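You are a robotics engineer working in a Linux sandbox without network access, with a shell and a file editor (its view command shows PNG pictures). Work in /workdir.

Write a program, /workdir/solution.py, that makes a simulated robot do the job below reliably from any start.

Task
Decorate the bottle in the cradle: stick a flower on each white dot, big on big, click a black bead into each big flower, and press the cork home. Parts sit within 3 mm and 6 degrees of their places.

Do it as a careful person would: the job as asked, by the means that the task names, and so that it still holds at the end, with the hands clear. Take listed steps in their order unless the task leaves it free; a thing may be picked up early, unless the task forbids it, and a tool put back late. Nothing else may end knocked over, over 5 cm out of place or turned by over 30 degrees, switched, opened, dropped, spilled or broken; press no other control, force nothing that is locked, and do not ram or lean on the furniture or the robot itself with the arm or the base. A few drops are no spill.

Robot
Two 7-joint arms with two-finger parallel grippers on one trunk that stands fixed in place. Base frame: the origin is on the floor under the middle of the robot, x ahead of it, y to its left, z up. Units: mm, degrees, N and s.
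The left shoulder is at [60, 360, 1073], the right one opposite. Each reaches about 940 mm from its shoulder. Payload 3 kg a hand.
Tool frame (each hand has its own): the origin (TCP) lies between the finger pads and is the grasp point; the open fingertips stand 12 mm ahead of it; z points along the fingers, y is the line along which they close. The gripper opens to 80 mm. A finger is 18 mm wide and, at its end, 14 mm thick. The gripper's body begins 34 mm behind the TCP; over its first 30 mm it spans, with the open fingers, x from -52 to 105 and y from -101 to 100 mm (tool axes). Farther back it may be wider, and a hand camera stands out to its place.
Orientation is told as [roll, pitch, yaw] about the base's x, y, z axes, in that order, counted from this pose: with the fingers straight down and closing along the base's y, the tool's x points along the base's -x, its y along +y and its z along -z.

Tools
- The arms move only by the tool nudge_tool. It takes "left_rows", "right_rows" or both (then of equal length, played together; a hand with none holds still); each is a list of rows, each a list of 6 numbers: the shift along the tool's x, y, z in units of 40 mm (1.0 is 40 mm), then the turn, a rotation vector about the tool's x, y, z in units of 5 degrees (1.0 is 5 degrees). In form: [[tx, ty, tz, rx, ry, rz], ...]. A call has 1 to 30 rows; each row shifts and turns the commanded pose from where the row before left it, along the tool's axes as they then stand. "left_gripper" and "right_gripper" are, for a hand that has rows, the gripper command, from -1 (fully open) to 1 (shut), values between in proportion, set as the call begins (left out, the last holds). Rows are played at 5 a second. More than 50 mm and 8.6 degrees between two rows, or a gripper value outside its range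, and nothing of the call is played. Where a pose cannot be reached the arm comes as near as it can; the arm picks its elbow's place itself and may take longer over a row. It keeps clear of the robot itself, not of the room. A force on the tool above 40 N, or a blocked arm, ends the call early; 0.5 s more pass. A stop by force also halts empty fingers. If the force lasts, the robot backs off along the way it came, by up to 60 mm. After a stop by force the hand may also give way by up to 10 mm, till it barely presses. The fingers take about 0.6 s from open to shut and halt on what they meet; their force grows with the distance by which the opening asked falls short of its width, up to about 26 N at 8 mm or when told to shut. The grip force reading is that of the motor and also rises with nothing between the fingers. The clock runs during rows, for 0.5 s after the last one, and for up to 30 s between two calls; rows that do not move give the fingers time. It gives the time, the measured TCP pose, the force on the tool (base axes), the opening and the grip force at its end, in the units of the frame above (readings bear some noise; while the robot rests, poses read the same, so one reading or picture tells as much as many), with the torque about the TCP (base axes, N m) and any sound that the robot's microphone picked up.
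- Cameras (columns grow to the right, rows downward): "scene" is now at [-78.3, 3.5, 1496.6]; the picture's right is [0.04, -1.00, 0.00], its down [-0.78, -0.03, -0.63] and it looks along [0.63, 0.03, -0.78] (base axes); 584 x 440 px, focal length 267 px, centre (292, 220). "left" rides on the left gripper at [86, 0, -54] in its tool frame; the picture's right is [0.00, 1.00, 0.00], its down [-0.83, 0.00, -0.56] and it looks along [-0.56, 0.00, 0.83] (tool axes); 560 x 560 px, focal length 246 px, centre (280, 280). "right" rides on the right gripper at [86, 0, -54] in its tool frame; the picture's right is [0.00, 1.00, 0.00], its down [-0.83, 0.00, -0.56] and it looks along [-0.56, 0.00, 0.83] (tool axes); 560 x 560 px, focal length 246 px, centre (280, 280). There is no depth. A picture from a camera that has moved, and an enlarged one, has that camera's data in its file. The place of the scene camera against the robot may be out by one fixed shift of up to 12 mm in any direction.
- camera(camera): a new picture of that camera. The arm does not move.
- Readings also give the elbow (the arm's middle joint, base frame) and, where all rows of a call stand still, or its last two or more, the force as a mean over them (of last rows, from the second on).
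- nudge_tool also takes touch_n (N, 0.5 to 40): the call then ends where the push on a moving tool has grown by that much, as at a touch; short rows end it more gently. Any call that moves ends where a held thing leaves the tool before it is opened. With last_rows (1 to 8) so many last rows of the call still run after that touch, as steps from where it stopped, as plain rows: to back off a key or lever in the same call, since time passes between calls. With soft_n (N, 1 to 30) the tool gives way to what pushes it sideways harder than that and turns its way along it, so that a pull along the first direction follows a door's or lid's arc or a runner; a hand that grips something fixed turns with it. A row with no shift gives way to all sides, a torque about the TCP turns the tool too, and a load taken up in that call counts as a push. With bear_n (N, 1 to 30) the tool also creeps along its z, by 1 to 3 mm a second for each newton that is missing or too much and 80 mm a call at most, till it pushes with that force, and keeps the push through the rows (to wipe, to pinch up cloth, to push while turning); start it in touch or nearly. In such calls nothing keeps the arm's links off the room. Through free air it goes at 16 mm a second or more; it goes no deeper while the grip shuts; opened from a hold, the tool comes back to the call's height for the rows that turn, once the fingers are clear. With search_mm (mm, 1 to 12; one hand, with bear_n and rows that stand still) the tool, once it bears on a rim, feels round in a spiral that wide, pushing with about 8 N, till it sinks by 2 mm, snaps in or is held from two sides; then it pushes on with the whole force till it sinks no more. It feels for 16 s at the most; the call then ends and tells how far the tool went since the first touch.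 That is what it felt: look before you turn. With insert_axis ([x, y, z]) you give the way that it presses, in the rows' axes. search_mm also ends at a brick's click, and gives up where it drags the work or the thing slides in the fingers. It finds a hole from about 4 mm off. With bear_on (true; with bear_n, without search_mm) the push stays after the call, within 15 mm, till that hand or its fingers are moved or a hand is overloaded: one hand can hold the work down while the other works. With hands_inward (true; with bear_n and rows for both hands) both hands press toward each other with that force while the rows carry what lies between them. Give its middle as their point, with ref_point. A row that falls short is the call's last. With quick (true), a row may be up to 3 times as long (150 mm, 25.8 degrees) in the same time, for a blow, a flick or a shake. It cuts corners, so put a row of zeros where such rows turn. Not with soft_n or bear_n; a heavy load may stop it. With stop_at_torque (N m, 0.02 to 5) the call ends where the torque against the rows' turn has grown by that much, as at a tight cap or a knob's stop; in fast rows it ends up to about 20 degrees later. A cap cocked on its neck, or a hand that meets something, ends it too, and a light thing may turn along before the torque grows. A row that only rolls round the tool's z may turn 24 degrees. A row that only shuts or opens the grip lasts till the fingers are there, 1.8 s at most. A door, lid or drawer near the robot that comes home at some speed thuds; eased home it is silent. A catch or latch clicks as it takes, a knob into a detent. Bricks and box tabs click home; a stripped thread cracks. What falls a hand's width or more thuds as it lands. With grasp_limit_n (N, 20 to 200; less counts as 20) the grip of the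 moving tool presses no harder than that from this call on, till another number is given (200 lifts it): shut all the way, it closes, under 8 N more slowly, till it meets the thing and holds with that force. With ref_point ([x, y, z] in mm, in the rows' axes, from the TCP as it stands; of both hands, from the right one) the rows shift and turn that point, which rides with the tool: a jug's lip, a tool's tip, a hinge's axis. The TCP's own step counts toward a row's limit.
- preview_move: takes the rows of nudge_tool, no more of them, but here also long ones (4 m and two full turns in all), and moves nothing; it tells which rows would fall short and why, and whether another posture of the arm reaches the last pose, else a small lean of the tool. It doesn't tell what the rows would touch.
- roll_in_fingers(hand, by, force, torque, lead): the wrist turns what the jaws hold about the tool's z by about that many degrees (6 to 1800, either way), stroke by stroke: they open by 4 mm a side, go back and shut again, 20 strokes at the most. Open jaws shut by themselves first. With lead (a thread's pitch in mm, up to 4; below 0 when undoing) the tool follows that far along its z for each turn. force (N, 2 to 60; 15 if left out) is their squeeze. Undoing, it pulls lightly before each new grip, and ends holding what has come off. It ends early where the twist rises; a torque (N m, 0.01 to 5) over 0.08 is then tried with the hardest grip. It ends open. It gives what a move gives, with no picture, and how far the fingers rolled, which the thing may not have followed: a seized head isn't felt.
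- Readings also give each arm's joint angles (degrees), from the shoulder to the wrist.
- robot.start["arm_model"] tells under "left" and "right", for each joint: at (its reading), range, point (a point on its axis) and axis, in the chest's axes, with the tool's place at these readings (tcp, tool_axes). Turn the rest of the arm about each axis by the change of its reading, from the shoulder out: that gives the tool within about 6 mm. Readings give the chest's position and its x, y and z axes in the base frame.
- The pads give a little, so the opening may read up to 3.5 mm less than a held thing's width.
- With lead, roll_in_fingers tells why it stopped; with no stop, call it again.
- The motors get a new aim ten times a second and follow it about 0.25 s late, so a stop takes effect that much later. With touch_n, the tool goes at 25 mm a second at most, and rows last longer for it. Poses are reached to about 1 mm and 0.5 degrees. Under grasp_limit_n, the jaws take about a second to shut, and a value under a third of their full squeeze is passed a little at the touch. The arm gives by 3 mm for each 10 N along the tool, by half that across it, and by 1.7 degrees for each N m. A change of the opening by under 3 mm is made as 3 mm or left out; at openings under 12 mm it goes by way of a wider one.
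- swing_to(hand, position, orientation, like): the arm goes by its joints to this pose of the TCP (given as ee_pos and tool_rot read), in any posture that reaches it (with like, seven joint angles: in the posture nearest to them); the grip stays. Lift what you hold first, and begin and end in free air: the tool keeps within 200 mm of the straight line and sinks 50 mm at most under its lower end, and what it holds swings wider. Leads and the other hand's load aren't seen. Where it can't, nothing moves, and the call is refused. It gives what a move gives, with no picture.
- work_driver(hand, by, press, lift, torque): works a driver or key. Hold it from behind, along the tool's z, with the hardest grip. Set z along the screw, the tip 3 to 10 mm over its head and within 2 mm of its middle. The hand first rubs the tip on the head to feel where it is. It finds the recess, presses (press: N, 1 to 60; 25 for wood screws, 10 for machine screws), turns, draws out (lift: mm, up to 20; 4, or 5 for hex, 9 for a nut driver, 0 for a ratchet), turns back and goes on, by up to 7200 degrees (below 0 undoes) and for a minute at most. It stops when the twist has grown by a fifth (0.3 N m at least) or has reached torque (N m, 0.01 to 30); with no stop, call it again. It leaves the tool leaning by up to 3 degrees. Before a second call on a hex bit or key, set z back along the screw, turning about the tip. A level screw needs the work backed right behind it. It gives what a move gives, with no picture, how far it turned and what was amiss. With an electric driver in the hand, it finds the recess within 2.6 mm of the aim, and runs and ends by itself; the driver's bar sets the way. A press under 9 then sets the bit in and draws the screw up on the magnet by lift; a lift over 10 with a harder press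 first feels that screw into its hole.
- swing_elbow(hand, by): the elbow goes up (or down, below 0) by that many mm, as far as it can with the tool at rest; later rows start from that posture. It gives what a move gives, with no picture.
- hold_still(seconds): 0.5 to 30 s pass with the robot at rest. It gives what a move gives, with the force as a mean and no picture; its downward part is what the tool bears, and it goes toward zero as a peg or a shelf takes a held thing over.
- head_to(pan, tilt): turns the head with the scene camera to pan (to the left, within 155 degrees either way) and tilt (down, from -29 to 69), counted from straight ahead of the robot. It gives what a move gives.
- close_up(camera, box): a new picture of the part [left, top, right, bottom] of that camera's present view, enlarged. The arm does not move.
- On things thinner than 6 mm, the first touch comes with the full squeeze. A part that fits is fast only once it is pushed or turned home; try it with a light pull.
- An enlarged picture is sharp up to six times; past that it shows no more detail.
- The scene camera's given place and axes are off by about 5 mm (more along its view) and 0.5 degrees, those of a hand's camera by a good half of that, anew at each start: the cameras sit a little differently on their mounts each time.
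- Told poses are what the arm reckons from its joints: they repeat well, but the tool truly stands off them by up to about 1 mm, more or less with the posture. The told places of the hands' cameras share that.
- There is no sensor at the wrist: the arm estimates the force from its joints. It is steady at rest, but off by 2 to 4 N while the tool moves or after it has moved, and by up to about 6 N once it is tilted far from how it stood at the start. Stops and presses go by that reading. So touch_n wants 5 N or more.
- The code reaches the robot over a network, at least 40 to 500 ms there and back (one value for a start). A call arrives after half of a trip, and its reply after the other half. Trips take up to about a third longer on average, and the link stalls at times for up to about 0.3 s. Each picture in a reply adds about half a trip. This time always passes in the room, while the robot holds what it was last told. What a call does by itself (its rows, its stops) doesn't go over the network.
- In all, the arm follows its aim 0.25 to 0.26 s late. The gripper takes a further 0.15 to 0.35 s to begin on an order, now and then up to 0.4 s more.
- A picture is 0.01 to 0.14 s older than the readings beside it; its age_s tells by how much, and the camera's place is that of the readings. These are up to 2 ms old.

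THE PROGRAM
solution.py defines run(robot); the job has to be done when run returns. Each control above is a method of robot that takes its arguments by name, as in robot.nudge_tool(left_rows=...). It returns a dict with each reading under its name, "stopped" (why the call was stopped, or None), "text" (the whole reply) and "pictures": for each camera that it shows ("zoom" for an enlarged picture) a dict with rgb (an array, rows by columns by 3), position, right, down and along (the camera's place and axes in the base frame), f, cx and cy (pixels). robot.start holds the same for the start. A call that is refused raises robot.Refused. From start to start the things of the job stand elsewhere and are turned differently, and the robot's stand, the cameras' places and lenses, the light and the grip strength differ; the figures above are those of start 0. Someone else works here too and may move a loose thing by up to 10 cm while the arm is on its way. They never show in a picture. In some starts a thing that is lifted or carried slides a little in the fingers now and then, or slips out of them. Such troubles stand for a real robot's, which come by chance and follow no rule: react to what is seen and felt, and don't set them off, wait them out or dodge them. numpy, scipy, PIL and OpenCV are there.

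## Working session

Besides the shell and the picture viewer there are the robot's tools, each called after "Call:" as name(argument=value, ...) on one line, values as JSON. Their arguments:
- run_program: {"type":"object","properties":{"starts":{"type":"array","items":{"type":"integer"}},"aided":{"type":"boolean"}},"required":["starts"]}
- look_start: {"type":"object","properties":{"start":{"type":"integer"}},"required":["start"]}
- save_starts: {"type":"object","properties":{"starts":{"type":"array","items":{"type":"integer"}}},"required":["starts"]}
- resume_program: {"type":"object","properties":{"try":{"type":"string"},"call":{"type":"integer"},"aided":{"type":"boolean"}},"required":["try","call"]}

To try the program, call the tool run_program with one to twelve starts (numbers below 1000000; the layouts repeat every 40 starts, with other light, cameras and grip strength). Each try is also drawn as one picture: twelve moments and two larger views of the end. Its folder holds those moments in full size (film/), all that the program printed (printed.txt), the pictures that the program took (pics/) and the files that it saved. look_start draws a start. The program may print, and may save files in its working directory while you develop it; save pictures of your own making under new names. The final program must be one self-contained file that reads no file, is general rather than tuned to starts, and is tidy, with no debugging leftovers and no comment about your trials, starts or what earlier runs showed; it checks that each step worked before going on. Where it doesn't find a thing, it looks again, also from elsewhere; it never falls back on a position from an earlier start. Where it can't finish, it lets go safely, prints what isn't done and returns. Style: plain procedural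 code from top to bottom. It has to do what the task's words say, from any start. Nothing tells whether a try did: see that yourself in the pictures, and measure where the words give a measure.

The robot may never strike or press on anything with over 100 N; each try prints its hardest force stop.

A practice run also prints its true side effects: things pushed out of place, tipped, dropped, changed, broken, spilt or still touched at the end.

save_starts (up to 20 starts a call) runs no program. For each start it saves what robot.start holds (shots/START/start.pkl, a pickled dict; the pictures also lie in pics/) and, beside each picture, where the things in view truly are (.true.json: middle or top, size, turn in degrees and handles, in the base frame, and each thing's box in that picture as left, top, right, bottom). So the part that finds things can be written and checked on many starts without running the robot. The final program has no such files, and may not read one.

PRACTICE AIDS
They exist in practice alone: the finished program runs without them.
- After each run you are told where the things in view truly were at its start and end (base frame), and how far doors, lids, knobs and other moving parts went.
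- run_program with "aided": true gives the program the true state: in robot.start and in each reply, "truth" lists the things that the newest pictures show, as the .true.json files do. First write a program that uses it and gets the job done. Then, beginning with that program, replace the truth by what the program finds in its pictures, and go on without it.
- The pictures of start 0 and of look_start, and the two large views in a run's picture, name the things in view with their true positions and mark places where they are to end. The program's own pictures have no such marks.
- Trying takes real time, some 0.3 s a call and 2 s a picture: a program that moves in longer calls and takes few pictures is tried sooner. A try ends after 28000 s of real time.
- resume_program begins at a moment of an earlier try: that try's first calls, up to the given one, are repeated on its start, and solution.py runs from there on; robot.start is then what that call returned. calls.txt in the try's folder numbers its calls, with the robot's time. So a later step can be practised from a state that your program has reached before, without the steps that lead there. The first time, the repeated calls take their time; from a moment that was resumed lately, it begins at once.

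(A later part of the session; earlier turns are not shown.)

Call:
run_program(starts=[3,24,5,7], aided=true)

```text
start 3: the program ran to its end; ended at 1099 s after 990 calls; force stops 0; side effects: none; picture: runs/035_start3/film.png
truly, at the start (base frame, mm): big resin flower middle [627.0, -200.0, 773.0], turned 169.0 degrees; big resin flower middle [763.0, -122.0, 773.0], turned 127.0 degrees; big resin flower middle [800.0, -155.0, 775.0], turned -22.0 degrees; small resin flower middle [590.0, -178.0, 764.0], turned 106.0 degrees; small resin flower middle [604.0, -138.0, 773.0], turned -61.0 degrees; small resin flower middle [718.0, -252.0, 773.0], turned 176.0 degrees; centre bead middle [600.0, 116.0, 775.0], turned -83.0 degrees; centre bead middle [472.0, 85.0, 775.0], turned -130.0 degrees; centre bead middle [460.0, 141.0, 775.0], turned 122.0 degrees; bottle cork middle [515.0, 128.0, 785.0], turned -134.0 degrees; flower project board middle [665.0, -70.0, 776.0], turned -45.0 degrees; test card middle [643.0, 234.0, 760.0], turned -40.0 degrees; stem-painted bottle middle [666.0, -30.0, 791.0], turned 45.0 degrees; fan vanes middle [821.0, 368.0, 959.0], turned to 0.0 degrees (shut 0.0, open 180.0)
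truly, at the end (base frame, mm): big resin flower middle [642.0, -33.0, 817.0], turned 168.0 degrees; big resin flower middle [697.0, -199.0, 773.0], turned 117.0 degrees; big resin flower middle [684.0, -13.0, 817.0], turned 1.0 degrees; small resin flower middle [590.0, -178.0, 764.0], turned 106.0 degrees; small resin flower middle [605.0, -139.0, 773.0], turned -61.0 degrees; small resin flower middle [719.0, -253.0, 773.0], turned 176.0 degrees; centre bead middle [684.0, -13.0, 825.0], turned 161.0 degrees; centre bead middle [642.0, -33.0, 825.0], turned -140.0 degrees; centre bead middle [458.0, 140.0, 775.0], turned -172.0 degrees; bottle cork middle [516.0, 127.0, 785.0], turned -134.0 degrees; stem-painted bottle middle [667.0, -30.0, 791.0], turned 45.0 degrees; flower project board middle [666.0, -71.0, 776.0], turned -45.0 degrees; money plant middle [967.0, -32.0, 842.0], turned -45.0 degrees; test card middle [643.0, 234.0, 760.0], turned -40.0 degrees; plant jar middle [947.0, -32.0, 804.0], turned -45.0 degrees; banding wheel plate middle [891.0, 198.0, 809.0], turned to -0.0 degrees (shut 0.0, open 180.0)
truly, parts that move: fan vanes turns from 0 (shut) to 180 (open) degrees: 0 at the start, 0 to 0 on the way, 0 at the end; ink pad lid turns from 0 (shut) to 150 (open) degrees: -0 at the start, -0 to -0 on the way, -0 at the end; banding wheel plate turns from 0 (shut) to 180 (open) degrees: -0 at the start, -0 to -0 on the way, -0 at the end; fan speed dial turns from 0 (shut) to 120 (open) degrees: 0 at the start, 0 to 0 on the way, 0 at the end

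start 24: the program ran to its end; ended at 1621 s after 1315 calls; force stops 0; side effects: none; picture: runs/035_start24/film.png
truly, at the start (base frame, mm): big resin flower middle [633.0, -155.0, 764.0], turned -21.0 degrees; big resin flower middle [583.0, 41.0, 774.0], turned -173.0 degrees; big resin flower middle [759.0, -91.0, 773.0], turned 60.0 degrees; small resin flower middle [587.0, 136.0, 773.0], turned -96.0 degrees; small resin flower middle [695.0, 75.0, 773.0], turned -150.0 degrees; small resin flower middle [712.0, -203.0, 764.0], turned 95.0 degrees; centre bead middle [562.0, 222.0, 775.0], turned -149.0 degrees; centre bead middle [710.0, 387.0, 775.0], turned -125.0 degrees; centre bead middle [543.0, 230.0, 768.0], turned 129.0 degrees; bottle cork middle [704.0, 426.0, 785.0], turned -180.0 degrees; stem-painted bottle middle [700.0, 207.0, 791.0], turned 0.0 degrees; flower project board middle [670.0, 180.0, 776.0], turned -90.0 degrees; test card middle [870.0, 410.0, 760.0], turned -85.0 degrees
truly, at the end (base frame, mm): big resin flower middle [633.0, -155.0, 764.0], turned -21.0 degrees; big resin flower middle [681.0, 226.0, 817.0], turned 179.0 degrees; big resin flower middle [724.0, 213.0, 817.0], turned 62.0 degrees; small resin flower middle [590.0, 136.0, 773.0], turned -96.0 degrees; small resin flower middle [698.0, 74.0, 773.0], turned -150.0 degrees; small resin flower middle [712.0, -203.0, 764.0], turned 95.0 degrees; centre bead middle [724.0, 213.0, 825.0], turned -121.0 degrees; centre bead middle [714.0, 383.0, 775.0], turned -74.0 degrees; centre bead middle [681.0, 226.0, 825.0], turned -103.0 degrees; bottle cork middle [708.0, 426.0, 785.0], turned -180.0 degrees; stem-painted bottle middle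 [703.0, 211.0, 791.0], turned 2.0 degrees; flower project board middle [673.0, 179.0, 776.0], turned -90.0 degrees; test card middle [870.0, 410.0, 760.0], turned -85.0 degrees; money plant middle [911.0, -6.0, 842.0], turned -90.0 degrees; plant jar middle [897.0, 7.0, 804.0], turned -90.0 degrees; banding wheel plate middle [1020.0, 210.0, 809.0], turned to -0.0 degrees (shut 0.0, open 180.0)
truly, parts that move: banding wheel plate turns from 0 (shut) to 180 (open) degrees: -0 at the start, -0 to -0 on the way, -0 at the end; fan vanes turns from 0 (shut) to 180 (open) degrees: 0 at the start, 0 to 0 on the way, 0 at the end

start 5: the program ran to its end; ended at 1334 s after 1116 calls; force stops 0; side effects: none; picture: runs/035_start5/film.png
truly, at the start (base frame, mm): big resin flower middle [559.0, -146.0, 773.0], turned 116.0 degrees; big resin flower middle [923.0, -355.0, 764.0], turned 59.0 degrees; big resin flower middle [658.0, -287.0, 773.0], turned -154.0 degrees; small resin flower middle [873.0, -211.0, 773.0], turned 164.0 degrees; small resin flower middle [746.0, -182.0, 775.0], turned 59.0 degrees; small resin flower middle [687.0, -202.0, 773.0], turned 31.0 degrees; centre bead middle [568.0, -190.0, 775.0], turned 87.0 degrees; centre bead middle [420.0, -95.0, 766.0], turned 26.0 degrees; centre bead middle [473.0, -147.0, 766.0], turned -46.0 degrees; bottle cork middle [479.0, 92.0, 785.0], turned -135.0 degrees; fan vanes middle [786.0, 333.0, 959.0], turned to 0.0 degrees (shut 0.0, open 180.0); test card middle [608.0, 198.0, 760.0], turned -40.0 degrees; fan middle [759.0, 377.0, 909.0], turned 31.0 degrees; banding wheel plate middle [856.0, 163.0, 809.0], turned to -0.0 degrees (shut 0.0, open 180.0); fan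 speed dial middle [792.0, 323.0, 807.0], turned to 0.0 degrees (shut 0.0, open 120.0); stem-painted bottle middle [631.0, -65.0, 791.0], turned 45.0 degrees
truly, at the end (base frame, mm): big resin flower middle [599.0, -65.0, 817.0], turned 114.0 degrees; big resin flower middle [626.0, -68.0, 818.0], turned 45.0 degrees; big resin flower middle [644.0, -46.0, 817.0], turned -155.0 degrees; small resin flower middle [875.0, -210.0, 773.0], turned 164.0 degrees; small resin flower middle [748.0, -181.0, 775.0], turned 59.0 degrees; small resin flower middle [688.0, -200.0, 773.0], turned 31.0 degrees; centre bead middle [644.0, -46.0, 825.0], turned 79.0 degrees; centre bead middle [599.0, -65.0, 825.0], turned -116.0 degrees; centre bead middle [525.0, -69.0, 775.0], turned 147.0 degrees; bottle cork middle [481.0, 94.0, 785.0], turned -134.0 degrees; stem-painted bottle middle [629.0, -61.0, 791.0], turned 43.0 degrees; flower project board middle [631.0, -105.0, 776.0], turned -45.0 degrees; test card middle [608.0, 198.0, 760.0], turned -40.0 degrees; money plant middle [931.0, -68.0, 842.0], turned -45.0 degrees; rubber stamp middle [467.0, 537.0, 856.0], turned -35.0 degrees; ink pad lid middle [384.0, 625.0, 835.0], turned to -0.0 degrees (shut 0.0, open 150.0)
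truly, parts that move: fan vanes turns from 0 (shut) to 180 (open) degrees: 0 at the start, 0 to 0 on the way, 0 at the end; banding wheel plate turns from 0 (shut) to 180 (open) degrees: -0 at the start, -0 to -0 on the way, -0 at the end; fan speed dial turns from 0 (shut) to 120 (open) degrees: 0 at the start, 0 to 0 on the way, 0 at the end; ink pad lid turns from 0 (shut) to 150 (open) degrees: -0 at the start, -0 to -0 on the way, -0 at the end

start 7: the program ran to its end; ended at 1321 s after 1147 calls; force stops 0; side effects: none; picture: runs/035_start7/film.png
truly, at the start (base frame, mm): big resin flower middle [465.0, -189.0, 773.0], turned 104.0 degrees; big resin flower middle [434.0, -86.0, 764.0], turned 150.0 degrees; big resin flower middle [495.0, -369.0, 764.0], turned 119.0 degrees; small resin flower middle [581.0, -196.0, 775.0], turned -100.0 degrees; small resin flower middle [516.0, -13.0, 773.0], turned -46.0 degrees; small resin flower middle [434.0, -24.0, 764.0], turned 104.0 degrees; centre bead middle [541.0, 253.0, 775.0], turned -139.0 degrees; centre bead middle [541.0, 151.0, 775.0], turned -158.0 degrees; centre bead middle [654.0, 240.0, 775.0], turned -117.0 degrees; bottle cork middle [604.0, 226.0, 785.0], turned -180.0 degrees; money plant middle [811.0, -206.0, 842.0], turned -90.0 degrees; plant jar middle [796.0, -193.0, 804.0], turned -90.0 degrees; stem-painted bottle middle [600.0, 7.0, 791.0], turned 0.0 degrees; red paint pot middle [866.0, -248.0, 781.0], turned 45.0 degrees; flowered bottle middle [845.0, -337.0, 782.0], turned 15.0 degrees; magenta paint pot middle [867.0, -221.0, 781.0], turned 40.0 degrees
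truly, at the end (base frame, mm): big resin flower middle [623.0, 18.0, 817.0], turned 110.0 degrees; big resin flower middle [581.0, 30.0, 817.0], turned 152.0 degrees; big resin flower middle [495.0, -369.0, 764.0], turned 119.0 degrees; small resin flower middle [583.0, -196.0, 775.0], turned -100.0 degrees; small resin flower middle [518.0, -13.0, 773.0], turned -46.0 degrees; small resin flower middle [434.0, -24.0, 764.0], turned 104.0 degrees; centre bead middle [539.0, 254.0, 775.0], turned 171.0 degrees; centre bead middle [623.0, 18.0, 825.0], turned 115.0 degrees; centre bead middle [581.0, 30.0, 825.0], turned -164.0 degrees; bottle cork middle [606.0, 227.0, 785.0], turned -179.0 degrees; stem-painted bottle middle [602.0, 16.0, 791.0], turned 2.0 degrees; flower project board middle [572.0, -20.0, 776.0], turned -90.0 degrees; money plant middle [811.0, -206.0, 842.0], turned -90.0 degrees; plant jar middle [796.0, -193.0, 804.0], turned -90.0 degrees; test card middle [770.0, 210.0, 760.0], turned -85.0 degrees; banding wheel plate middle [920.0, 10.0, 809.0], turned to -0.0 degrees (shut 0.0, open 180.0)
truly, parts that move: banding wheel plate turns from 0 (shut) to 180 (open) degrees: -0 at the start, -0 to -0 on the way, -0 at the end; fan vanes turns from 0 (shut) to 180 (open) degrees: 0 at the start, 0 to 0 on the way, 0 at the end; fan speed dial turns from 0 (shut) to 120 (open) degrees: 0 at the start, 0 to 0 on the way, 0 at the end
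```

```bash
cd /workdir; for d in runs/035_*; do echo $d; cat $d/out.txt | sed -z 's/->\n/-> /g; s/bead:\n/bead: /g; s/ paint [0-9.]*//g; s/ try[0-9]//g'; done
```

```text
runs/035_start24
big v-20 l loose p0 way [-1. -0.] push 4.8 f 0.3 slip 1.11 from [-0.4 -0.6] slid 0.3
big v-19 l loose p0 way [-1. -0.] push 4.2 f 0.5 slip 1.44 from [-1.5 -0.3] slid 0.5
off big [-2.5  0.3]
big v-19 l STUCK p0 way [-1. -0.] push 4.8 f 1.1 slip 0.05 from [-1.   0.3] slid 1.5
big v26 l STUCK p0 way [-1. -0.] push 4.8 f 3.2 slip -0.04 from [-0.6 -1.9] slid 2.1
off big [-0.2 -2.6]
big v25 l STUCK p0 way [-1.  0.] push 4.8 f 1.6 slip -0.05 from [-1.3 -0.7] slid 4.2
after bead: big v-22 r loose p45 way [ 1. -0.] push 4.8 f 0.0 slip 1.64 from [-0.5 -0.3] slid 4.3
after bead: big v23 r STUCK p45 way [-1. -0.] push 4.8 f 0.3 slip 0.06 from [-1.3 -1.6] slid 6.3
was loose F28 slope 0 t0.5 -> big v-22 r loose p45 way [ 1. -0.] push 6.0 f 0.6 slip 2.07 from [ 1.6 -0.1] slid 5.1
off big [3.4 0.2]
was stuck F28 slope 0 t0.5 -> big v23 r STUCK p45 way [-1. -0.] push 5.4 f 0.6 slip 0.12 from [-1.3 -1.2] slid 6.9
repick
was loose F18 slope 0.13 t2.5 -> big v-20 l STUCK p0 way [1. 0.] push 4.8 f 1.5 slip 0.16 from [-0.9  0.8] slid 5.1
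was stuck F18 slope 0.13 t2.5 -> big v26 l STUCK p0 way [1. 0.] push 5.4 f 1.3 slip 0.04 from [-0.8 -0.4] slid 2.3
was stuck F28 slope 0.1 t0.5 -> big v-18 l STUCK p0 way [-1. -0.] push 4.8 f 1.9 slip 0.15 from [-1.2  0.1] slid 3.4
was stuck F28 slope 0.1 t0.5 -> big v26 l STUCK p0 way [-1.  0.] push 4.8 f 3.0 slip 0.04 from [-1.4 -0.3] slid 5.7
was stuck F18 slope 0.18 t2.5 -> big v-19 l STUCK p0 way [1. 0.] push 4.8 f 2.4 slip -0.02 from [-0.8  1. ] slid 4.1
was stuck F18 slope 0.18 t2.5 -> big v27 l STUCK p0 way [1. 0.] push 5.4 f 2.7 slip 0.16 from [-0.8 -0.3] slid 2.3
was stuck F28 slope 0 t0.5 -> big v-18 l STUCK p0 way [-1. -0.] push 4.8 f 1.8 slip -0.01 from [-1.3  0.3] slid 3.6
was stuck F28 slope 0 t0.5 -> big v26 l STUCK p0 way [-1.  0.] push 4.8 f 0.7 slip -0.02 from [-1.5 -0.1] slid 4.9
was stuck F14 slope 0.18 t2.5 -> big v-18 l STUCK p0 way [ 1. -0.] push 4.8 f 1.4 slip 0.01 from [-0.8  1. ] slid 3.7
was stuck F14 slope 0.18 t2.5 -> big v26 l STUCK p0 way [-1. -0.] push 4.2 f 0.5 slip -0.10 from [-1.5 -0.2] slid 4.8
was stuck F28 slope 0.1 t0.5 -> big v-20 l STUCK p0 way [1. 0.] push 6.0 f 3.8 slip 0.23 from [-0.7  1.1] slid 3.2
was stuck F28 slope 0.1 t0.5 -> big v26 l STUCK p0 way [-1. -0.] push 4.8 f 2.9 slip 0.16 from [-1.5 -0.1] slid 5.2
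was stuck F18 slope p t2.5 -> big v-19 l STUCK p0 way [1. 0.] push 5.4 f 4.5 slip 0.08 from [-0.7  1.2] slid 4.3
was stuck F18 slope p t2.5 -> big v26 l STUCK p0 way [ 1. -0.] push 4.8 f 3.2 slip -0.05 from [-0.6 -0.1] slid 3.0
was stuck F28 slope 0 t0.5 -> big v-19 l STUCK p0 way [-1. -0.] push 4.8 f 1.0 slip -0.12 from [-1.5  0.5] slid 4.4
was stuck F28 slope 0 t0.5 -> big v27 l STUCK p0 way [ 1. -0.] push 4.8 f 0.2 slip -0.05 from [-0.6 -0. ] slid 2.8
was stuck F18 slope p t2.5 -> big v-19 l STUCK p0 way [-1.  0.] push 4.2 f 0.5 slip 0.15 from [-1.4  0.5] slid 3.9
was stuck F18 slope p t2.5 -> big v26 l STUCK p0 way [-1. -0.] push 4.2 f 2.3 slip -0.13 from [-1.7  0.1] slid 4.7
FINAL bi 298.5 z-27 t0, bi 1.5 z26 t0, bi 2.4 z26 t0, sm 90.0 z-18 t0, sm 60.4 z-18 t0, sm 335.2 z-27 t0, be 2.4 z34 t0, be 161.9 z-16 t90, be 1.5 z34 t0, cork [-214.7   12.5   -6. ] t90 y178
runs/035_start3
! fill: the big flower is no longer where it was
big v-21 r STUCK p0 way [-1. -0.] push 3.6 f -0.4 slip 0.19 from [0.7 1.4] slid 1.2
big v23 r STUCK p0 way [-1. -0.] push 4.2 f 0.6 slip 0.00 from [0.7 1.5] slid 2.7
after bead: big v-22 l STUCK p0 way [-1.  0.] push 4.2 f 0.9 slip 0.22 from [1.2 1.3] slid 3.7
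after bead: big v24 l STUCK p0 way [-1. -0.] push 5.4 f 2.0 slip 0.14 from [ 1.3 -0.6] slid 5.2
was stuck F28 slope 0 t0.5 -> big v-22 l STUCK p0 way [1. 0.] push 4.8 f 2.9 slip 0.17 from [1.5 1. ] slid 4.2
was stuck F28 slope 0 t0.5 -> big v24 l STUCK p0 way [ 1. -0.] push 5.4 f -0.8 slip 0.24 from [1.7 0.2] slid 3.7
was stuck F18 slope 0.13 t2.5 -> big v-22 l STUCK p0 way [-1.  0.] push 4.2 f 3.0 slip 0.11 from [0.9 1. ] slid 4.9
was stuck F18 slope 0.13 t2.5 -> big v23 l STUCK p0 way [ 1. -0.] push 4.8 f 0.5 slip 0.16 from [1.8 0.1] slid 4.1
was stuck F28 slope 0.1 t0.5 -> big v-22 l STUCK p0 way [ 1. -0.] push 4.8 f 2.6 slip 0.05 from [1.6 0.8] slid 2.8
was stuck F28 slope 0.1 t0.5 -> big v23 l STUCK p0 way [-1. -0.] push 4.8 f 2.9 slip 0.20 from [ 1.  -1.6] slid 4.0
was stuck F18 slope 0.18 t2.5 -> big v-23 l STUCK p0 way [ 1. -0.] push 4.2 f 3.5 slip 0.05 from [1.7 0.7] slid 3.0
was stuck F18 slope 0.18 t2.5 -> big v24 l STUCK p0 way [-1. -0.] push 4.2 f 1.4 slip -0.04 from [ 1.  -1.5] slid 3.8
was stuck F28 slope 0 t0.5 -> big v-22 l STUCK p0 way [-1. -0.] push 6.6 f -1.2 slip 0.10 from [-0.5  1. ] slid 5.1
was stuck F28 slope 0 t0.5 -> big v23 l STUCK p0 way [ 1. -0.] push 5.4 f -0.1 slip 0.16 from [ 1.8 -0. ] slid 4.0
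was stuck F14 slope 0.18 t2.5 -> big v-22 l STUCK p0 way [-1.  0.] push 4.2 f 1.6 slip -0.21 from [-0.6  1.2] slid 5.0
was stuck F14 slope 0.18 t2.5 -> big v23 l STUCK p0 way [ 1. -0.] push 5.4 f 1.1 slip 0.07 from [ 2.  -0.1] slid 3.6
was stuck F28 slope 0.1 t0.5 -> big v-22 l STUCK p0 way [-1.  0.] push 4.8 f 1.2 slip -0.18 from [-0.9  0.9] slid 5.0
was stuck F28 slope 0.1 t0.5 -> big v23 l STUCK p0 way [ 1. -0.] push 5.4 f 2.9 slip -0.11 from [ 2.1 -0.4] slid 3.5
was stuck F18 slope p t2.5 -> ! with_either_hand: the fingertips met nothing to press on
was stuck F18 slope p t2.5 -> big v23 l STUCK p0 way [-1. -0.] push 4.8 f -0.5 slip 0.47 from [ 1.2 -0.8] slid 4.1
was stuck F28 slope 0 t0.5 -> big v-21 l STUCK p0 way [ 1. -0.] push 5.4 f 2.5 slip 0.08 from [0.5 0.8] slid 2.7
was stuck F28 slope 0 t0.5 -> big v25 l STUCK p0 way [-1. -0.] push 4.2 f 5.7 slip -0.26 from [ 0.8 -0.7] slid 4.3
was stuck F18 slope p t2.5 -> ! with_either_hand: the fingertips met nothing to press on
was stuck F18 slope p t2.5 -> ! with_either_hand: the fingertips met nothing to press on
FINAL bi 2.2 z26 t0, bi 103.7 z-18 t0, bi 0.8 z26 t0, sm 134.4 z-27 t0, sm 100.9 z-18 t0, sm 159.4 z-18 t0, be 0.8 z34 t0, be 2.2 z34 t0, be 253.8 z-16 t90, cork [-217.8    4.2   -6. ] t90 y181
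runs/035_start5
big v-23 r STUCK p0 way [-1. -0.] push 5.4 f 4.2 slip -0.24 from [0.5 0.8] slid 1.8
big v22 r loose p0 way [-1. -0.] push 3.0 f 1.4 slip 0.66 from [-0.4 -0.6] slid 2.6
big v23 r STUCK p0 way [-1. -0.] push 4.2 f 0.4 slip 0.26 from [-1.  -0.4] slid 3.8
! fill: the bead is no longer where it was
after bead: big v-22 r loose p0 way [-1. -0.] push 4.2 f 1.1 slip 1.86 from [0.4 1. ] slid 4.2
after bead: big v22 r loose p0 way [ 1. -0.] push 4.8 f -0.9 slip 1.24 from [-0.1 -0.2] slid 3.3
was loose F28 slope 0 t0.5 -> big v-22 r STUCK p0 way [-1. -0.] push 4.8 f 3.4 slip 0.20 from [-1.4  0.9] slid 4.7
was loose F28 slope 0 t0.5 -> big v23 r STUCK p0 way [ 1. -0.] push 5.4 f 2.1 slip 0.07 from [ 1.5 -0.7] slid 3.5
was stuck F18 slope 0.13 t2.5 -> big v-21 r STUCK p0 way [-1. -0.] push 4.2 f -0.6 slip -0.25 from [-1.5  1.1] slid 5.0
was stuck F18 slope 0.13 t2.5 -> big v23 r STUCK p0 way [ 1. -0.] push 5.4 f 3.1 slip 0.20 from [ 1.4 -0.5] slid 3.7
was stuck F28 slope 0.1 t0.5 -> big v-20 r STUCK p0 way [-1. -0.] push 4.2 f 2.5 slip -0.03 from [-1.4  1. ] slid 5.4
was stuck F28 slope 0.1 t0.5 -> big v24 r STUCK p0 way [ 1. -0.] push 5.4 f 7.3 slip -0.11 from [ 1.6 -0.3] slid 5.1
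was stuck F18 slope 0.18 t2.5 -> big v-22 r STUCK p0 way [ 1. -0.] push 6.6 f 2.2 slip -0.13 from [-0.2  1.8] slid 2.9
was stuck F18 slope 0.18 t2.5 -> big v24 r STUCK p0 way [-1. -0.] push 3.6 f 3.2 slip 0.01 from [ 0.1 -0.3] slid 3.9
was stuck F28 slope 0 t0.5 -> big v-20 r STUCK p0 way [-1. -0.] push 4.2 f 2.0 slip 0.30 from [-1.3  1.3] slid 5.1
was stuck F28 slope 0 t0.5 -> big v24 r STUCK p0 way [ 1. -0.] push 6.0 f 2.8 slip 0.34 from [ 1.6 -0.2] slid 3.3
was stuck F14 slope 0.18 t2.5 -> big v-20 r STUCK p0 way [-1. -0.] push 4.2 f 3.1 slip 0.24 from [-1.4  1.3] slid 4.5
was stuck F14 slope 0.18 t2.5 -> big v24 r STUCK p0 way [1. 0.] push 4.8 f 2.2 slip 0.19 from [ 1.6 -0.1] slid 3.0
was stuck F28 slope 0.1 t0.5 -> big v-20 r STUCK p0 way [-1. -0.] push 4.2 f 3.0 slip 0.10 from [-1.5  1.3] slid 4.2
was stuck F28 slope 0.1 t0.5 -> big v24 r STUCK p0 way [ 1. -0.] push 5.4 f 2.2 slip 0.15 from [ 1.6 -0. ] slid 3.1
was stuck F18 slope p t2.5 -> ! with_either_hand: the fingertips met nothing to press on
was stuck F18 slope p t2.5 -> big v25 r loose p0 way [-1.  0.] push 4.2 f 0.4 slip 2.28 from [-0.2  0.5] slid 2.7
was stuck F28 slope 0 t0.5 -> big v-19 r loose p0 way [-1. -0.] push 4.2 f -0.1 slip 1.66 from [-2.3 -1. ] slid 2.5
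off big [-3.8 -2.6]
off big [-1.7 -2.6]
repick
was loose F28 slope 0 t0.5 -> big v25 l STUCK p0 way [-1. -0.] push 4.8 f 2.9 slip 0.14 from [-1.1 -1.4] slid 4.0
repick
! set_flower: the flower did not stay on the middle of its dot
was stuck F18 slope p t2.5 -> big v24 r STUCK p0 way [ 1. -0.] push 4.8 f 2.0 slip 0.09 from [ 0.2 -1.3] slid 3.5
FINAL bi 4.5 z26 t0, bi 22.7 z27 t0, bi 2.1 z26 t0, sm 209.6 z-18 t0, sm 89.9 z-16 t0, sm 79.6 z-18 t0, be 2.1 z34 t0, be 4.5 z34 t0, be 78.5 z-16 t90, cork [-214.3   -2.5   -6. ] t90 y183
runs/035_start7
big v-21 r STUCK p0 way [-1.  0.] push 5.4 f 0.8 slip 0.01 from [-0.6  0.9] slid 1.5
big v24 r STUCK p0 way [-1. -0.] push 4.8 f 0.9 slip 0.09 from [-1.2 -1.2] slid 2.4
after bead: big v-22 r STUCK p0 way [-1.  0.] push 4.8 f 1.5 slip 0.10 from [-0.7  0.9] slid 3.3
after bead: big v23 r STUCK p0 way [-1. -0.] push 5.4 f 5.3 slip 0.13 from [-1.2 -1.1] slid 4.4
was stuck F28 slope 0 t0.5 -> big v-21 r STUCK p0 way [1. 0.] push 5.4 f 2.9 slip 0.10 from [-0.   0.5] slid 2.5
was stuck F28 slope 0 t0.5 -> big v25 r STUCK p0 way [-1. -0.] push 4.8 f -0.1 slip 0.14 from [-1.1 -1.3] slid 3.3
was stuck F18 slope 0.13 t2.5 -> big v-21 r STUCK p0 way [-1. -0.] push 4.8 f 0.4 slip -0.18 from [-0.9  0.4] slid 5.2
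was stuck F18 slope 0.13 t2.5 -> big v24 r loose p0 way [ 1. -0.] push 4.8 f 0.1 slip 1.09 from [-0.3 -0.5] slid 4.5
was stuck F28 slope 0.1 t0.5 -> big v-21 r STUCK p0 way [1. 0.] push 4.8 f 0.7 slip 0.02 from [0.2 0.4] slid 2.7
was loose F28 slope 0.1 t0.5 -> big v24 r STUCK p0 way [-1. -0.] push 4.8 f 1.3 slip 0.23 from [-0.4 -1.7] slid 3.4
was stuck F18 slope 0.18 t2.5 -> big v-20 r STUCK p0 way [-1. -0.] push 4.2 f 0.7 slip -0.14 from [-1.   0.3] slid 4.3
was stuck F18 slope 0.18 t2.5 -> big v26 r loose p0 way [ 1. -0.] push 4.8 f 0.1 slip 1.13 from [ 0.6 -0.9] slid 3.9
was stuck F28 slope 0 t0.5 -> big v-20 r STUCK p0 way [-1. -0.] push 4.8 f 5.9 slip -0.18 from [-1.1  0.2] slid 4.9
was loose F28 slope 0 t0.5 -> big v26 r loose p0 way [ 1. -0.] push 5.4 f 0.7 slip 1.93 from [ 1.8 -1.5] slid 4.0
off big [ 3.1 -0.2]
was stuck F14 slope 0.18 t2.5 -> big v-20 r STUCK p0 way [1. 0.] push 6.0 f 3.1 slip -0.03 from [ 0.2 -0.1] slid 2.4
repick
was loose F14 slope 0.18 t2.5 -> big v26 l STUCK p0 way [-1. -0.] push 4.8 f 2.0 slip -0.21 from [-0.6 -2.8] slid 3.4
was stuck F28 slope 0.1 t0.5 -> big v-22 l STUCK p0 way [-1.  0.] push 4.2 f 0.5 slip -0.08 from [-0.9  0.3] slid 4.3
was stuck F28 slope 0.1 t0.5 -> big v23 l STUCK p0 way [ 1. -0.] push 4.8 f 2.3 slip -0.13 from [ 0.2 -2.6] slid 3.1
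was stuck F18 slope p t2.5 -> big v-23 l STUCK p0 way [-1.  0.] push 5.4 f 2.2 slip -0.34 from [-1.1  0.1] slid 3.7
was stuck F18 slope p t2.5 -> big v21 l STUCK p0 way [-1. -0.] push 6.0 f 0.2 slip -0.05 from [-0.6 -4. ] slid 4.1
was stuck F28 slope 0 t0.5 -> big v-24 l STUCK p0 way [ 1. -0.] push 5.4 f 0.6 slip 0.14 from [ 0.2 -0.2] slid 2.9
was stuck F28 slope 0 t0.5 -> big v23 l STUCK p0 way [-1. -0.] push 4.8 f 2.7 slip 0.04 from [-0.7 -3.1] slid 4.3
was stuck F18 slope p t2.5 -> big v-24 l STUCK p0 way [1. 0.] push 5.4 f 2.0 slip 0.14 from [ 0.2 -0.2] slid 3.3
was stuck F18 slope p t2.5 -> big v23 l STUCK p0 way [-1. -0.] push 4.8 f -0.1 slip -0.20 from [-0.7 -3.4] slid 5.6
FINAL bi 2.4 z26 t0, bi 1.2 z26 t0, bi 328.2 z-27 t0, sm 136.6 z-16 t0, sm 71.8 z-18 t0, sm 147.2 z-27 t0, be 228.2 z-16 t90, be 2.4 z34 t0, be 1.2 z34 t0, cork [-210.7   11.4   -6. ] t90 y179
```

```bash
cd /workdir; grep -v "^    x\|TRUE bottle\|push " runs/035_start5/log.txt | cut -c1-170 | awk '/off big \[-3.8/{f=1} f' | head -70; grep -B8 "met nothing" runs/035_start3/log.txt | grep "press pose"
```

```text
# off big [-3.8 -2.6]
   seat p268 big [-3 23 25] tilt 1 m 0.81 err [-1.   1.2 -0.5] tt 0 off [-1.7 -2.6]
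# off big [-1.7 -2.6]
   seat p268 bead [-3 23 36] tilt 4 m 0.88 err [-0.9  1.4 -0.4] tt 0 off [-3.5 -3. ]
   seat p268 bead [-21 -21  36] tilt 4 m 0.85 err [-1.2  1.  -0.5] tt 0 off [-5.9 -2.9]
# repick
  fit p270 big [-3 23 27] tilt 7 m 0.64 err [-0.9  0.7  1.3] tt 0
  plan left [644 -47 826   0   0   6] op 33 cost 3.1 c [-0.   0.8  8.6]
  hover p272 big [-3 23 27] tilt 1 m 0.70 err [ 1.2 -0.1  0.1] tt 0
   at grip [-0.2 -0.   0.9 -0.4 -0.1 -0.3]
  held p273 big [13 44 49] tilt 2 m 0.63 err [ 2.6  0.1 -0.4] tt 1 c [-0.6  0.   8.9] d [-0.4  0.  -0.5] dang 2.2
   dot [-0.4  0.2 -0. ] 10.3 1.0
  contact p275 big [ 0 24 26] tilt 1 m 0.60 err [ 2.3 -0.4 -1. ] tt 0 off [ 0.5 -1.1 -0.1 -0.2 -0.   0.3] miss [ 0.4 -1.2 -0. ]
  contact p276 big [-1 25 26] tilt 1 m 0.62 err [ 2.1 -0.3 -1. ] tt 0 off [-0.1 -0.2 -0.1 -0.2  0.5 -0.1] miss [ 0.1 -0.1 -0. ]
  released p277 big [-2 24 26] tilt 1 m 0.73 err [ 1.5 -0.4 -0. ] tt 0 miss [-0.4 -0.2 -0. ]
  check p278 [-2.3  2.6  0. ] yaw -2.7 misfit 0.71 paint 0.98
   seat p278 big [-2 24 26] tilt 1 m 0.76 err [ 0.9 -0.5 -0. ] tt 0 off [-1.  -1.9]
   seat p278 bead [-2 24 36] tilt 4 m 0.87 err [ 1.1 -0.2 -0.9] tt 0 off [-2.8 -2.1]
   seat p278 bead [-22 -21  36] tilt 4 m 0.91 err [ 0.4 -0.5 -1. ] tt 0 off [-6.4 -2.9]
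# was loose F28 slope 0 t0.5 ->
   press pose [646.9 -47.7 845.    0.   -0.   36. ]
  check p288 [-3.5  2.3  0. ] yaw -1.8 misfit 0.67 paint 0.98
   seat p288 big [-3 23 26] tilt 0 m 0.72 err [ 1.7  0.3 -0.1] tt 0 off [-0.9 -1.9]
   seat p288 bead [-4 24 36] tilt 4 m 0.88 err [ 1.8  0.7 -0.9] tt 0 off [-2.7 -2.1]
   seat p288 bead [-22 -22  36] tilt 4 m 0.87 err [ 0.6 -0.6 -1. ] tt 0 off [-6.1 -2.9]
# repick
  fit p290 big [412   3 -27] tilt 1 m 0.92 err [-0.5  0.6 -0.1] tt 0
  plan right [ 920 -355  776    0   30  185] op 33 cost 6.4 c [-3.5 -0.8 11.1]
  hover p292 big [412   3 -27] tilt 0 m 0.92 err [-0.6  0.9 -0.2] tt 0
   at grip [ 0.4 -0.7  0.2 -0.2  0.1 -0. ]
  held p293 big [-37 -29  48] tilt 1 m 0.77 err [-0.6  0.2 -0.8] tt 0 c [-4.  -0.5 11. ] d [-0.1 -0.5 -0.1] dang 1.3
   dot [0.3 0.4 0. ] 10.7 0.5
  contact p295 big [-19 -18  27] tilt 1 m 0.25 err [4.6 2.2 0.6] tt 0 off [ 2.7  0.2  7.6  0.2 -0.2 -0. ] miss [-1.1  1.5  0. ]
  contact p296 big [-14 -17  27] tilt 1 m 0.34 err [ 9.3 -1.1  0.5] tt 0 off [ 1.7 -1.4  3.4 -0.1  0.4  0.1] miss [ 3.6 -1.7  0. ]
  contact p297 big [-16 -17  27] tilt 1 m 0.32 err [ 8.2 -0.   0.5] tt 0 off [ 2.  -0.9  4.4 -0.3  0.3 -0.1] miss [ 1.5 -0.7  0. ]
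  released p298 big [-14 -17  27] tilt 1 m 0.16 err [10.3 -1.   0.5] tt 0 miss [ 3.6 -1.6 -0. ]
the flower did not stay on the middle of its dot
# ! set_flower: the flower did not stay on the middle of its dot
  check p299 [-5.3  1.   0. ] yaw -1.1 misfit 0.36 paint 0.99
   seat p299 big [-5 22 26] tilt 0 m 0.78 err [-0.2  0.7  0.4] tt 0 off [-0.5 -2.3]
   seat p299 bead [-5 22 36] tilt 4 m 0.86 err [ 0.   1.1 -0.4] tt 0 off [-2.3 -2.4]
   seat p299 bead [-23 -23  35] tilt 4 m 0.71 err [-1.   0.9 -0.5] tt 0 off [-5.6 -3. ]
# was stuck F18 slope p t2.5 ->
   press pose [627.8 -62.3 836.8   0.   15.   72. ]
  check p309 [-4.4  2.   0. ] yaw -1.6 misfit 0.34 paint 0.99
   seat p309 big [-4 23 26] tilt 1 m 0.79 err [-0.8  0.6  0.3] tt 0 off [-0.5 -2.3]
   seat p309 bead [-4 23 36] tilt 5 m 0.87 err [-0.5  1.1 -0.4] tt 0 off [-2.3 -2.4]
   seat p309 bead [-22 -22  35] tilt 5 m 0.87 err [-0.4  1.1 -0.5] tt 0 off [-5.4 -2.8]
# FINAL bi 4.5 z26 t0, bi 22.7 z27 t0, bi 2.1 z26 t0, sm 209.6 z-18 t0, sm 89.9 z-16 t0, sm 79.6 z-18 t0, be 2.1 z34 t0, be 4.5 z34 t0, be 78.5 z-16 t90, cork [-214.3   -
   press pose [ 659.9  -19.9  836.     0.    15.  -162. ]
   press pose [ 659.2  -20.3  835.9    0.    15.  -156. ]
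   press pose [ 670.9  -32.   836.1    0.   -15.  -102. ]
```

```bash
cd /workdir; ls; wc -l src/*; cat mk.sh; cat dev/full.py; cat dev/tools.py
```

```text
__pycache__
dev
lib.py
mk.sh
mont.py
pics
pk.py
runs
shots
solution.py
src
src_v1
src_v2
start0
sub.py
sv.py
t1.py
t10.py
t11.py
t12.py
t13.py
t14.py
t15.py
t16.py
t17.py
t18.py
t19.py
t2.py
t20.py
t21.py
t3.py
t4.py
t5.py
t6.py
t7.py
t8.py
t9.py
tab.py
   65 src/a_head.py
  352 src/b_motion.py
  127 src/c_vision.py
   79 src/d_shapes.py
  201 src/e_bottle.py
  124 src/f_parts.py
  218 src/g_find.py
  197 src/h_plan.py
  218 src/i_act.py
  378 src/j_job.py
 1959 total
#!/bin/bash
cd /workdir; cat src/[a-j]_*.py dev/tools.py dev/$1.py > solution.py; python3 -m pyflakes solution.py 2>/dev/null; python3 -m py_compile solution.py
real_run=run
def run(robot):
    spy(robot); quiet()
    real_run(robot)
    say('HOME %s tries %s real %d'%(''.join(str(int(s['home'])) for s in state['seats']),[s['tries'] for s in state['seats']],time.time()-T0))
    final_truth()
import pickle, time
T0=time.time(); PAINT=[]; REL=[]; TR=[]; NP=[0]; EV=[]; WHY=[]
TN={'big resin flower':'big','small resin flower':'small','centre bead':'bead','bottle cork':'cork','stem-painted bottle':'bottle','flower project board':'board'}
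def spy(robot):
    for name in ('camera','close_up'):
        def f(_g=getattr(robot,name),**k):
            r=_g(**k); NP[0]+=1
            if r.get('truth'): TR[:]=r['truth']
            return r
        setattr(robot,name,f)
def true_near(kind,c):
    T=[t for t in TR if FAMILY.get(TN.get(t['name']),TN.get(t['name']))==FAMILY.get(kind,kind)]
    return min(T,key=lambda t:np.linalg.norm(np.array(t['centre'])-c)) if T else None
def truth(kind,c):
    t=true_near(kind,c)
    if t: print('   TRUE',kind,((np.array(t['centre'])-c)@state['bench']['axes']).round(1),'tilt',t['tilt'],'yaw',t['yaw'])
def log(tag,part,plan=None,was=None,now=None,**k):
    s='  %s p%d %s %s tilt %.0f m %.2f'%(tag,NP[0],part['kind'],to_bench(part['centre']).round().astype(int),tilt_of(part),part.get('match',0))
    t=true_near(part['kind'],part['centre'])
    if plan:
        s='  %s %s %s op %d cost %.1f c %s'%(tag,plan['hand'],plan['pose'].round().astype(int),plan['opening'],plan['cost'],in_hand(part,plan['pose'])['centre'].round(1))
    elif t: s+=' err %s tt %d'%((part['centre']-part['axes'][:,2]*{'bead':2,'cork':8}.get(part['kind'],0)-t['centre']).round(1),t['tilt'])
    if was: s+=' c %s d %s dang %.1f'%(now['centre'].round(1),(now['centre']-was['centre']).round(1),angle_between(now['axes'][:,2],was['axes'][:,2]))
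    print(s,*['%s %s'%kv for kv in k.items()])
def heard(r):
    for line in r['text'].splitlines():
        if line.startswith('heard'): print('   SOUND',line[:100],r.get('heard'))
    if r['stopped'] and 'as much as was asked' not in r['stopped']: print('   STOP',r['stopped'])
def dump(tag,view,**k):
    v={a:b for a,b in view.items() if a not in ('flower','bead','cork','hidden','rgb','rims')}
    v['png']=cv2.imencode('.png',view['rgb'])[1]
    pickle.dump(dict(view=v,white=state[view['camera']]['white'],truth=list(TR),bench=state['bench'],**k),open('d_%03d_%s.pkl'%(NP[0],tag),'wb'))
def final_truth():
    T=[(TN.get(t['name']),t) for t in TR]
    b=[t for n,t in T if n=='bottle']
    if not b: return
    A=turn(UP*(b[0]['yaw']-90)); c=np.array(b[0]['centre'])
    D=np.array([(-14.3,-21.6),(31.8,-7.5),(-0.3,23.3),(66.6,-25.7),(46.6,27.3),(79.1,8.4)])
    out=[]
    for n,t in T:
        p=(np.array(t['centre'])-c)@A
        if n=='cork': out.append('cork %s t%d y%d'%(p.round(1),t['tilt'],(t['yaw']-b[0]['yaw'])%360))
        elif n in('big','small','bead'): out.append('%s %.1f z%.0f t%d'%(n[:2],np.linalg.norm(D-p[:2],axis=1).min(),p[2],t['tilt']))
    say('FINAL '+', '.join(out))
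def say(s):
    open('out.txt','a').write(s+'\n'); print('#',s)
def quiet():
    import builtins
    globals()['print']=lambda *a,**k: builtins.print(*a,**k,file=open('log.txt','a'))
def true_rel(part):
    f=true_near(part['kind'],part['centre']); b=true_near('bottle',part['centre'])
    if not f or not b: return np.full(3,np.nan)
    A=turn(UP*(b['yaw']-90))
    return state['bench']['axes']@((np.array(f['centre'])-b['centre'])@A)
```

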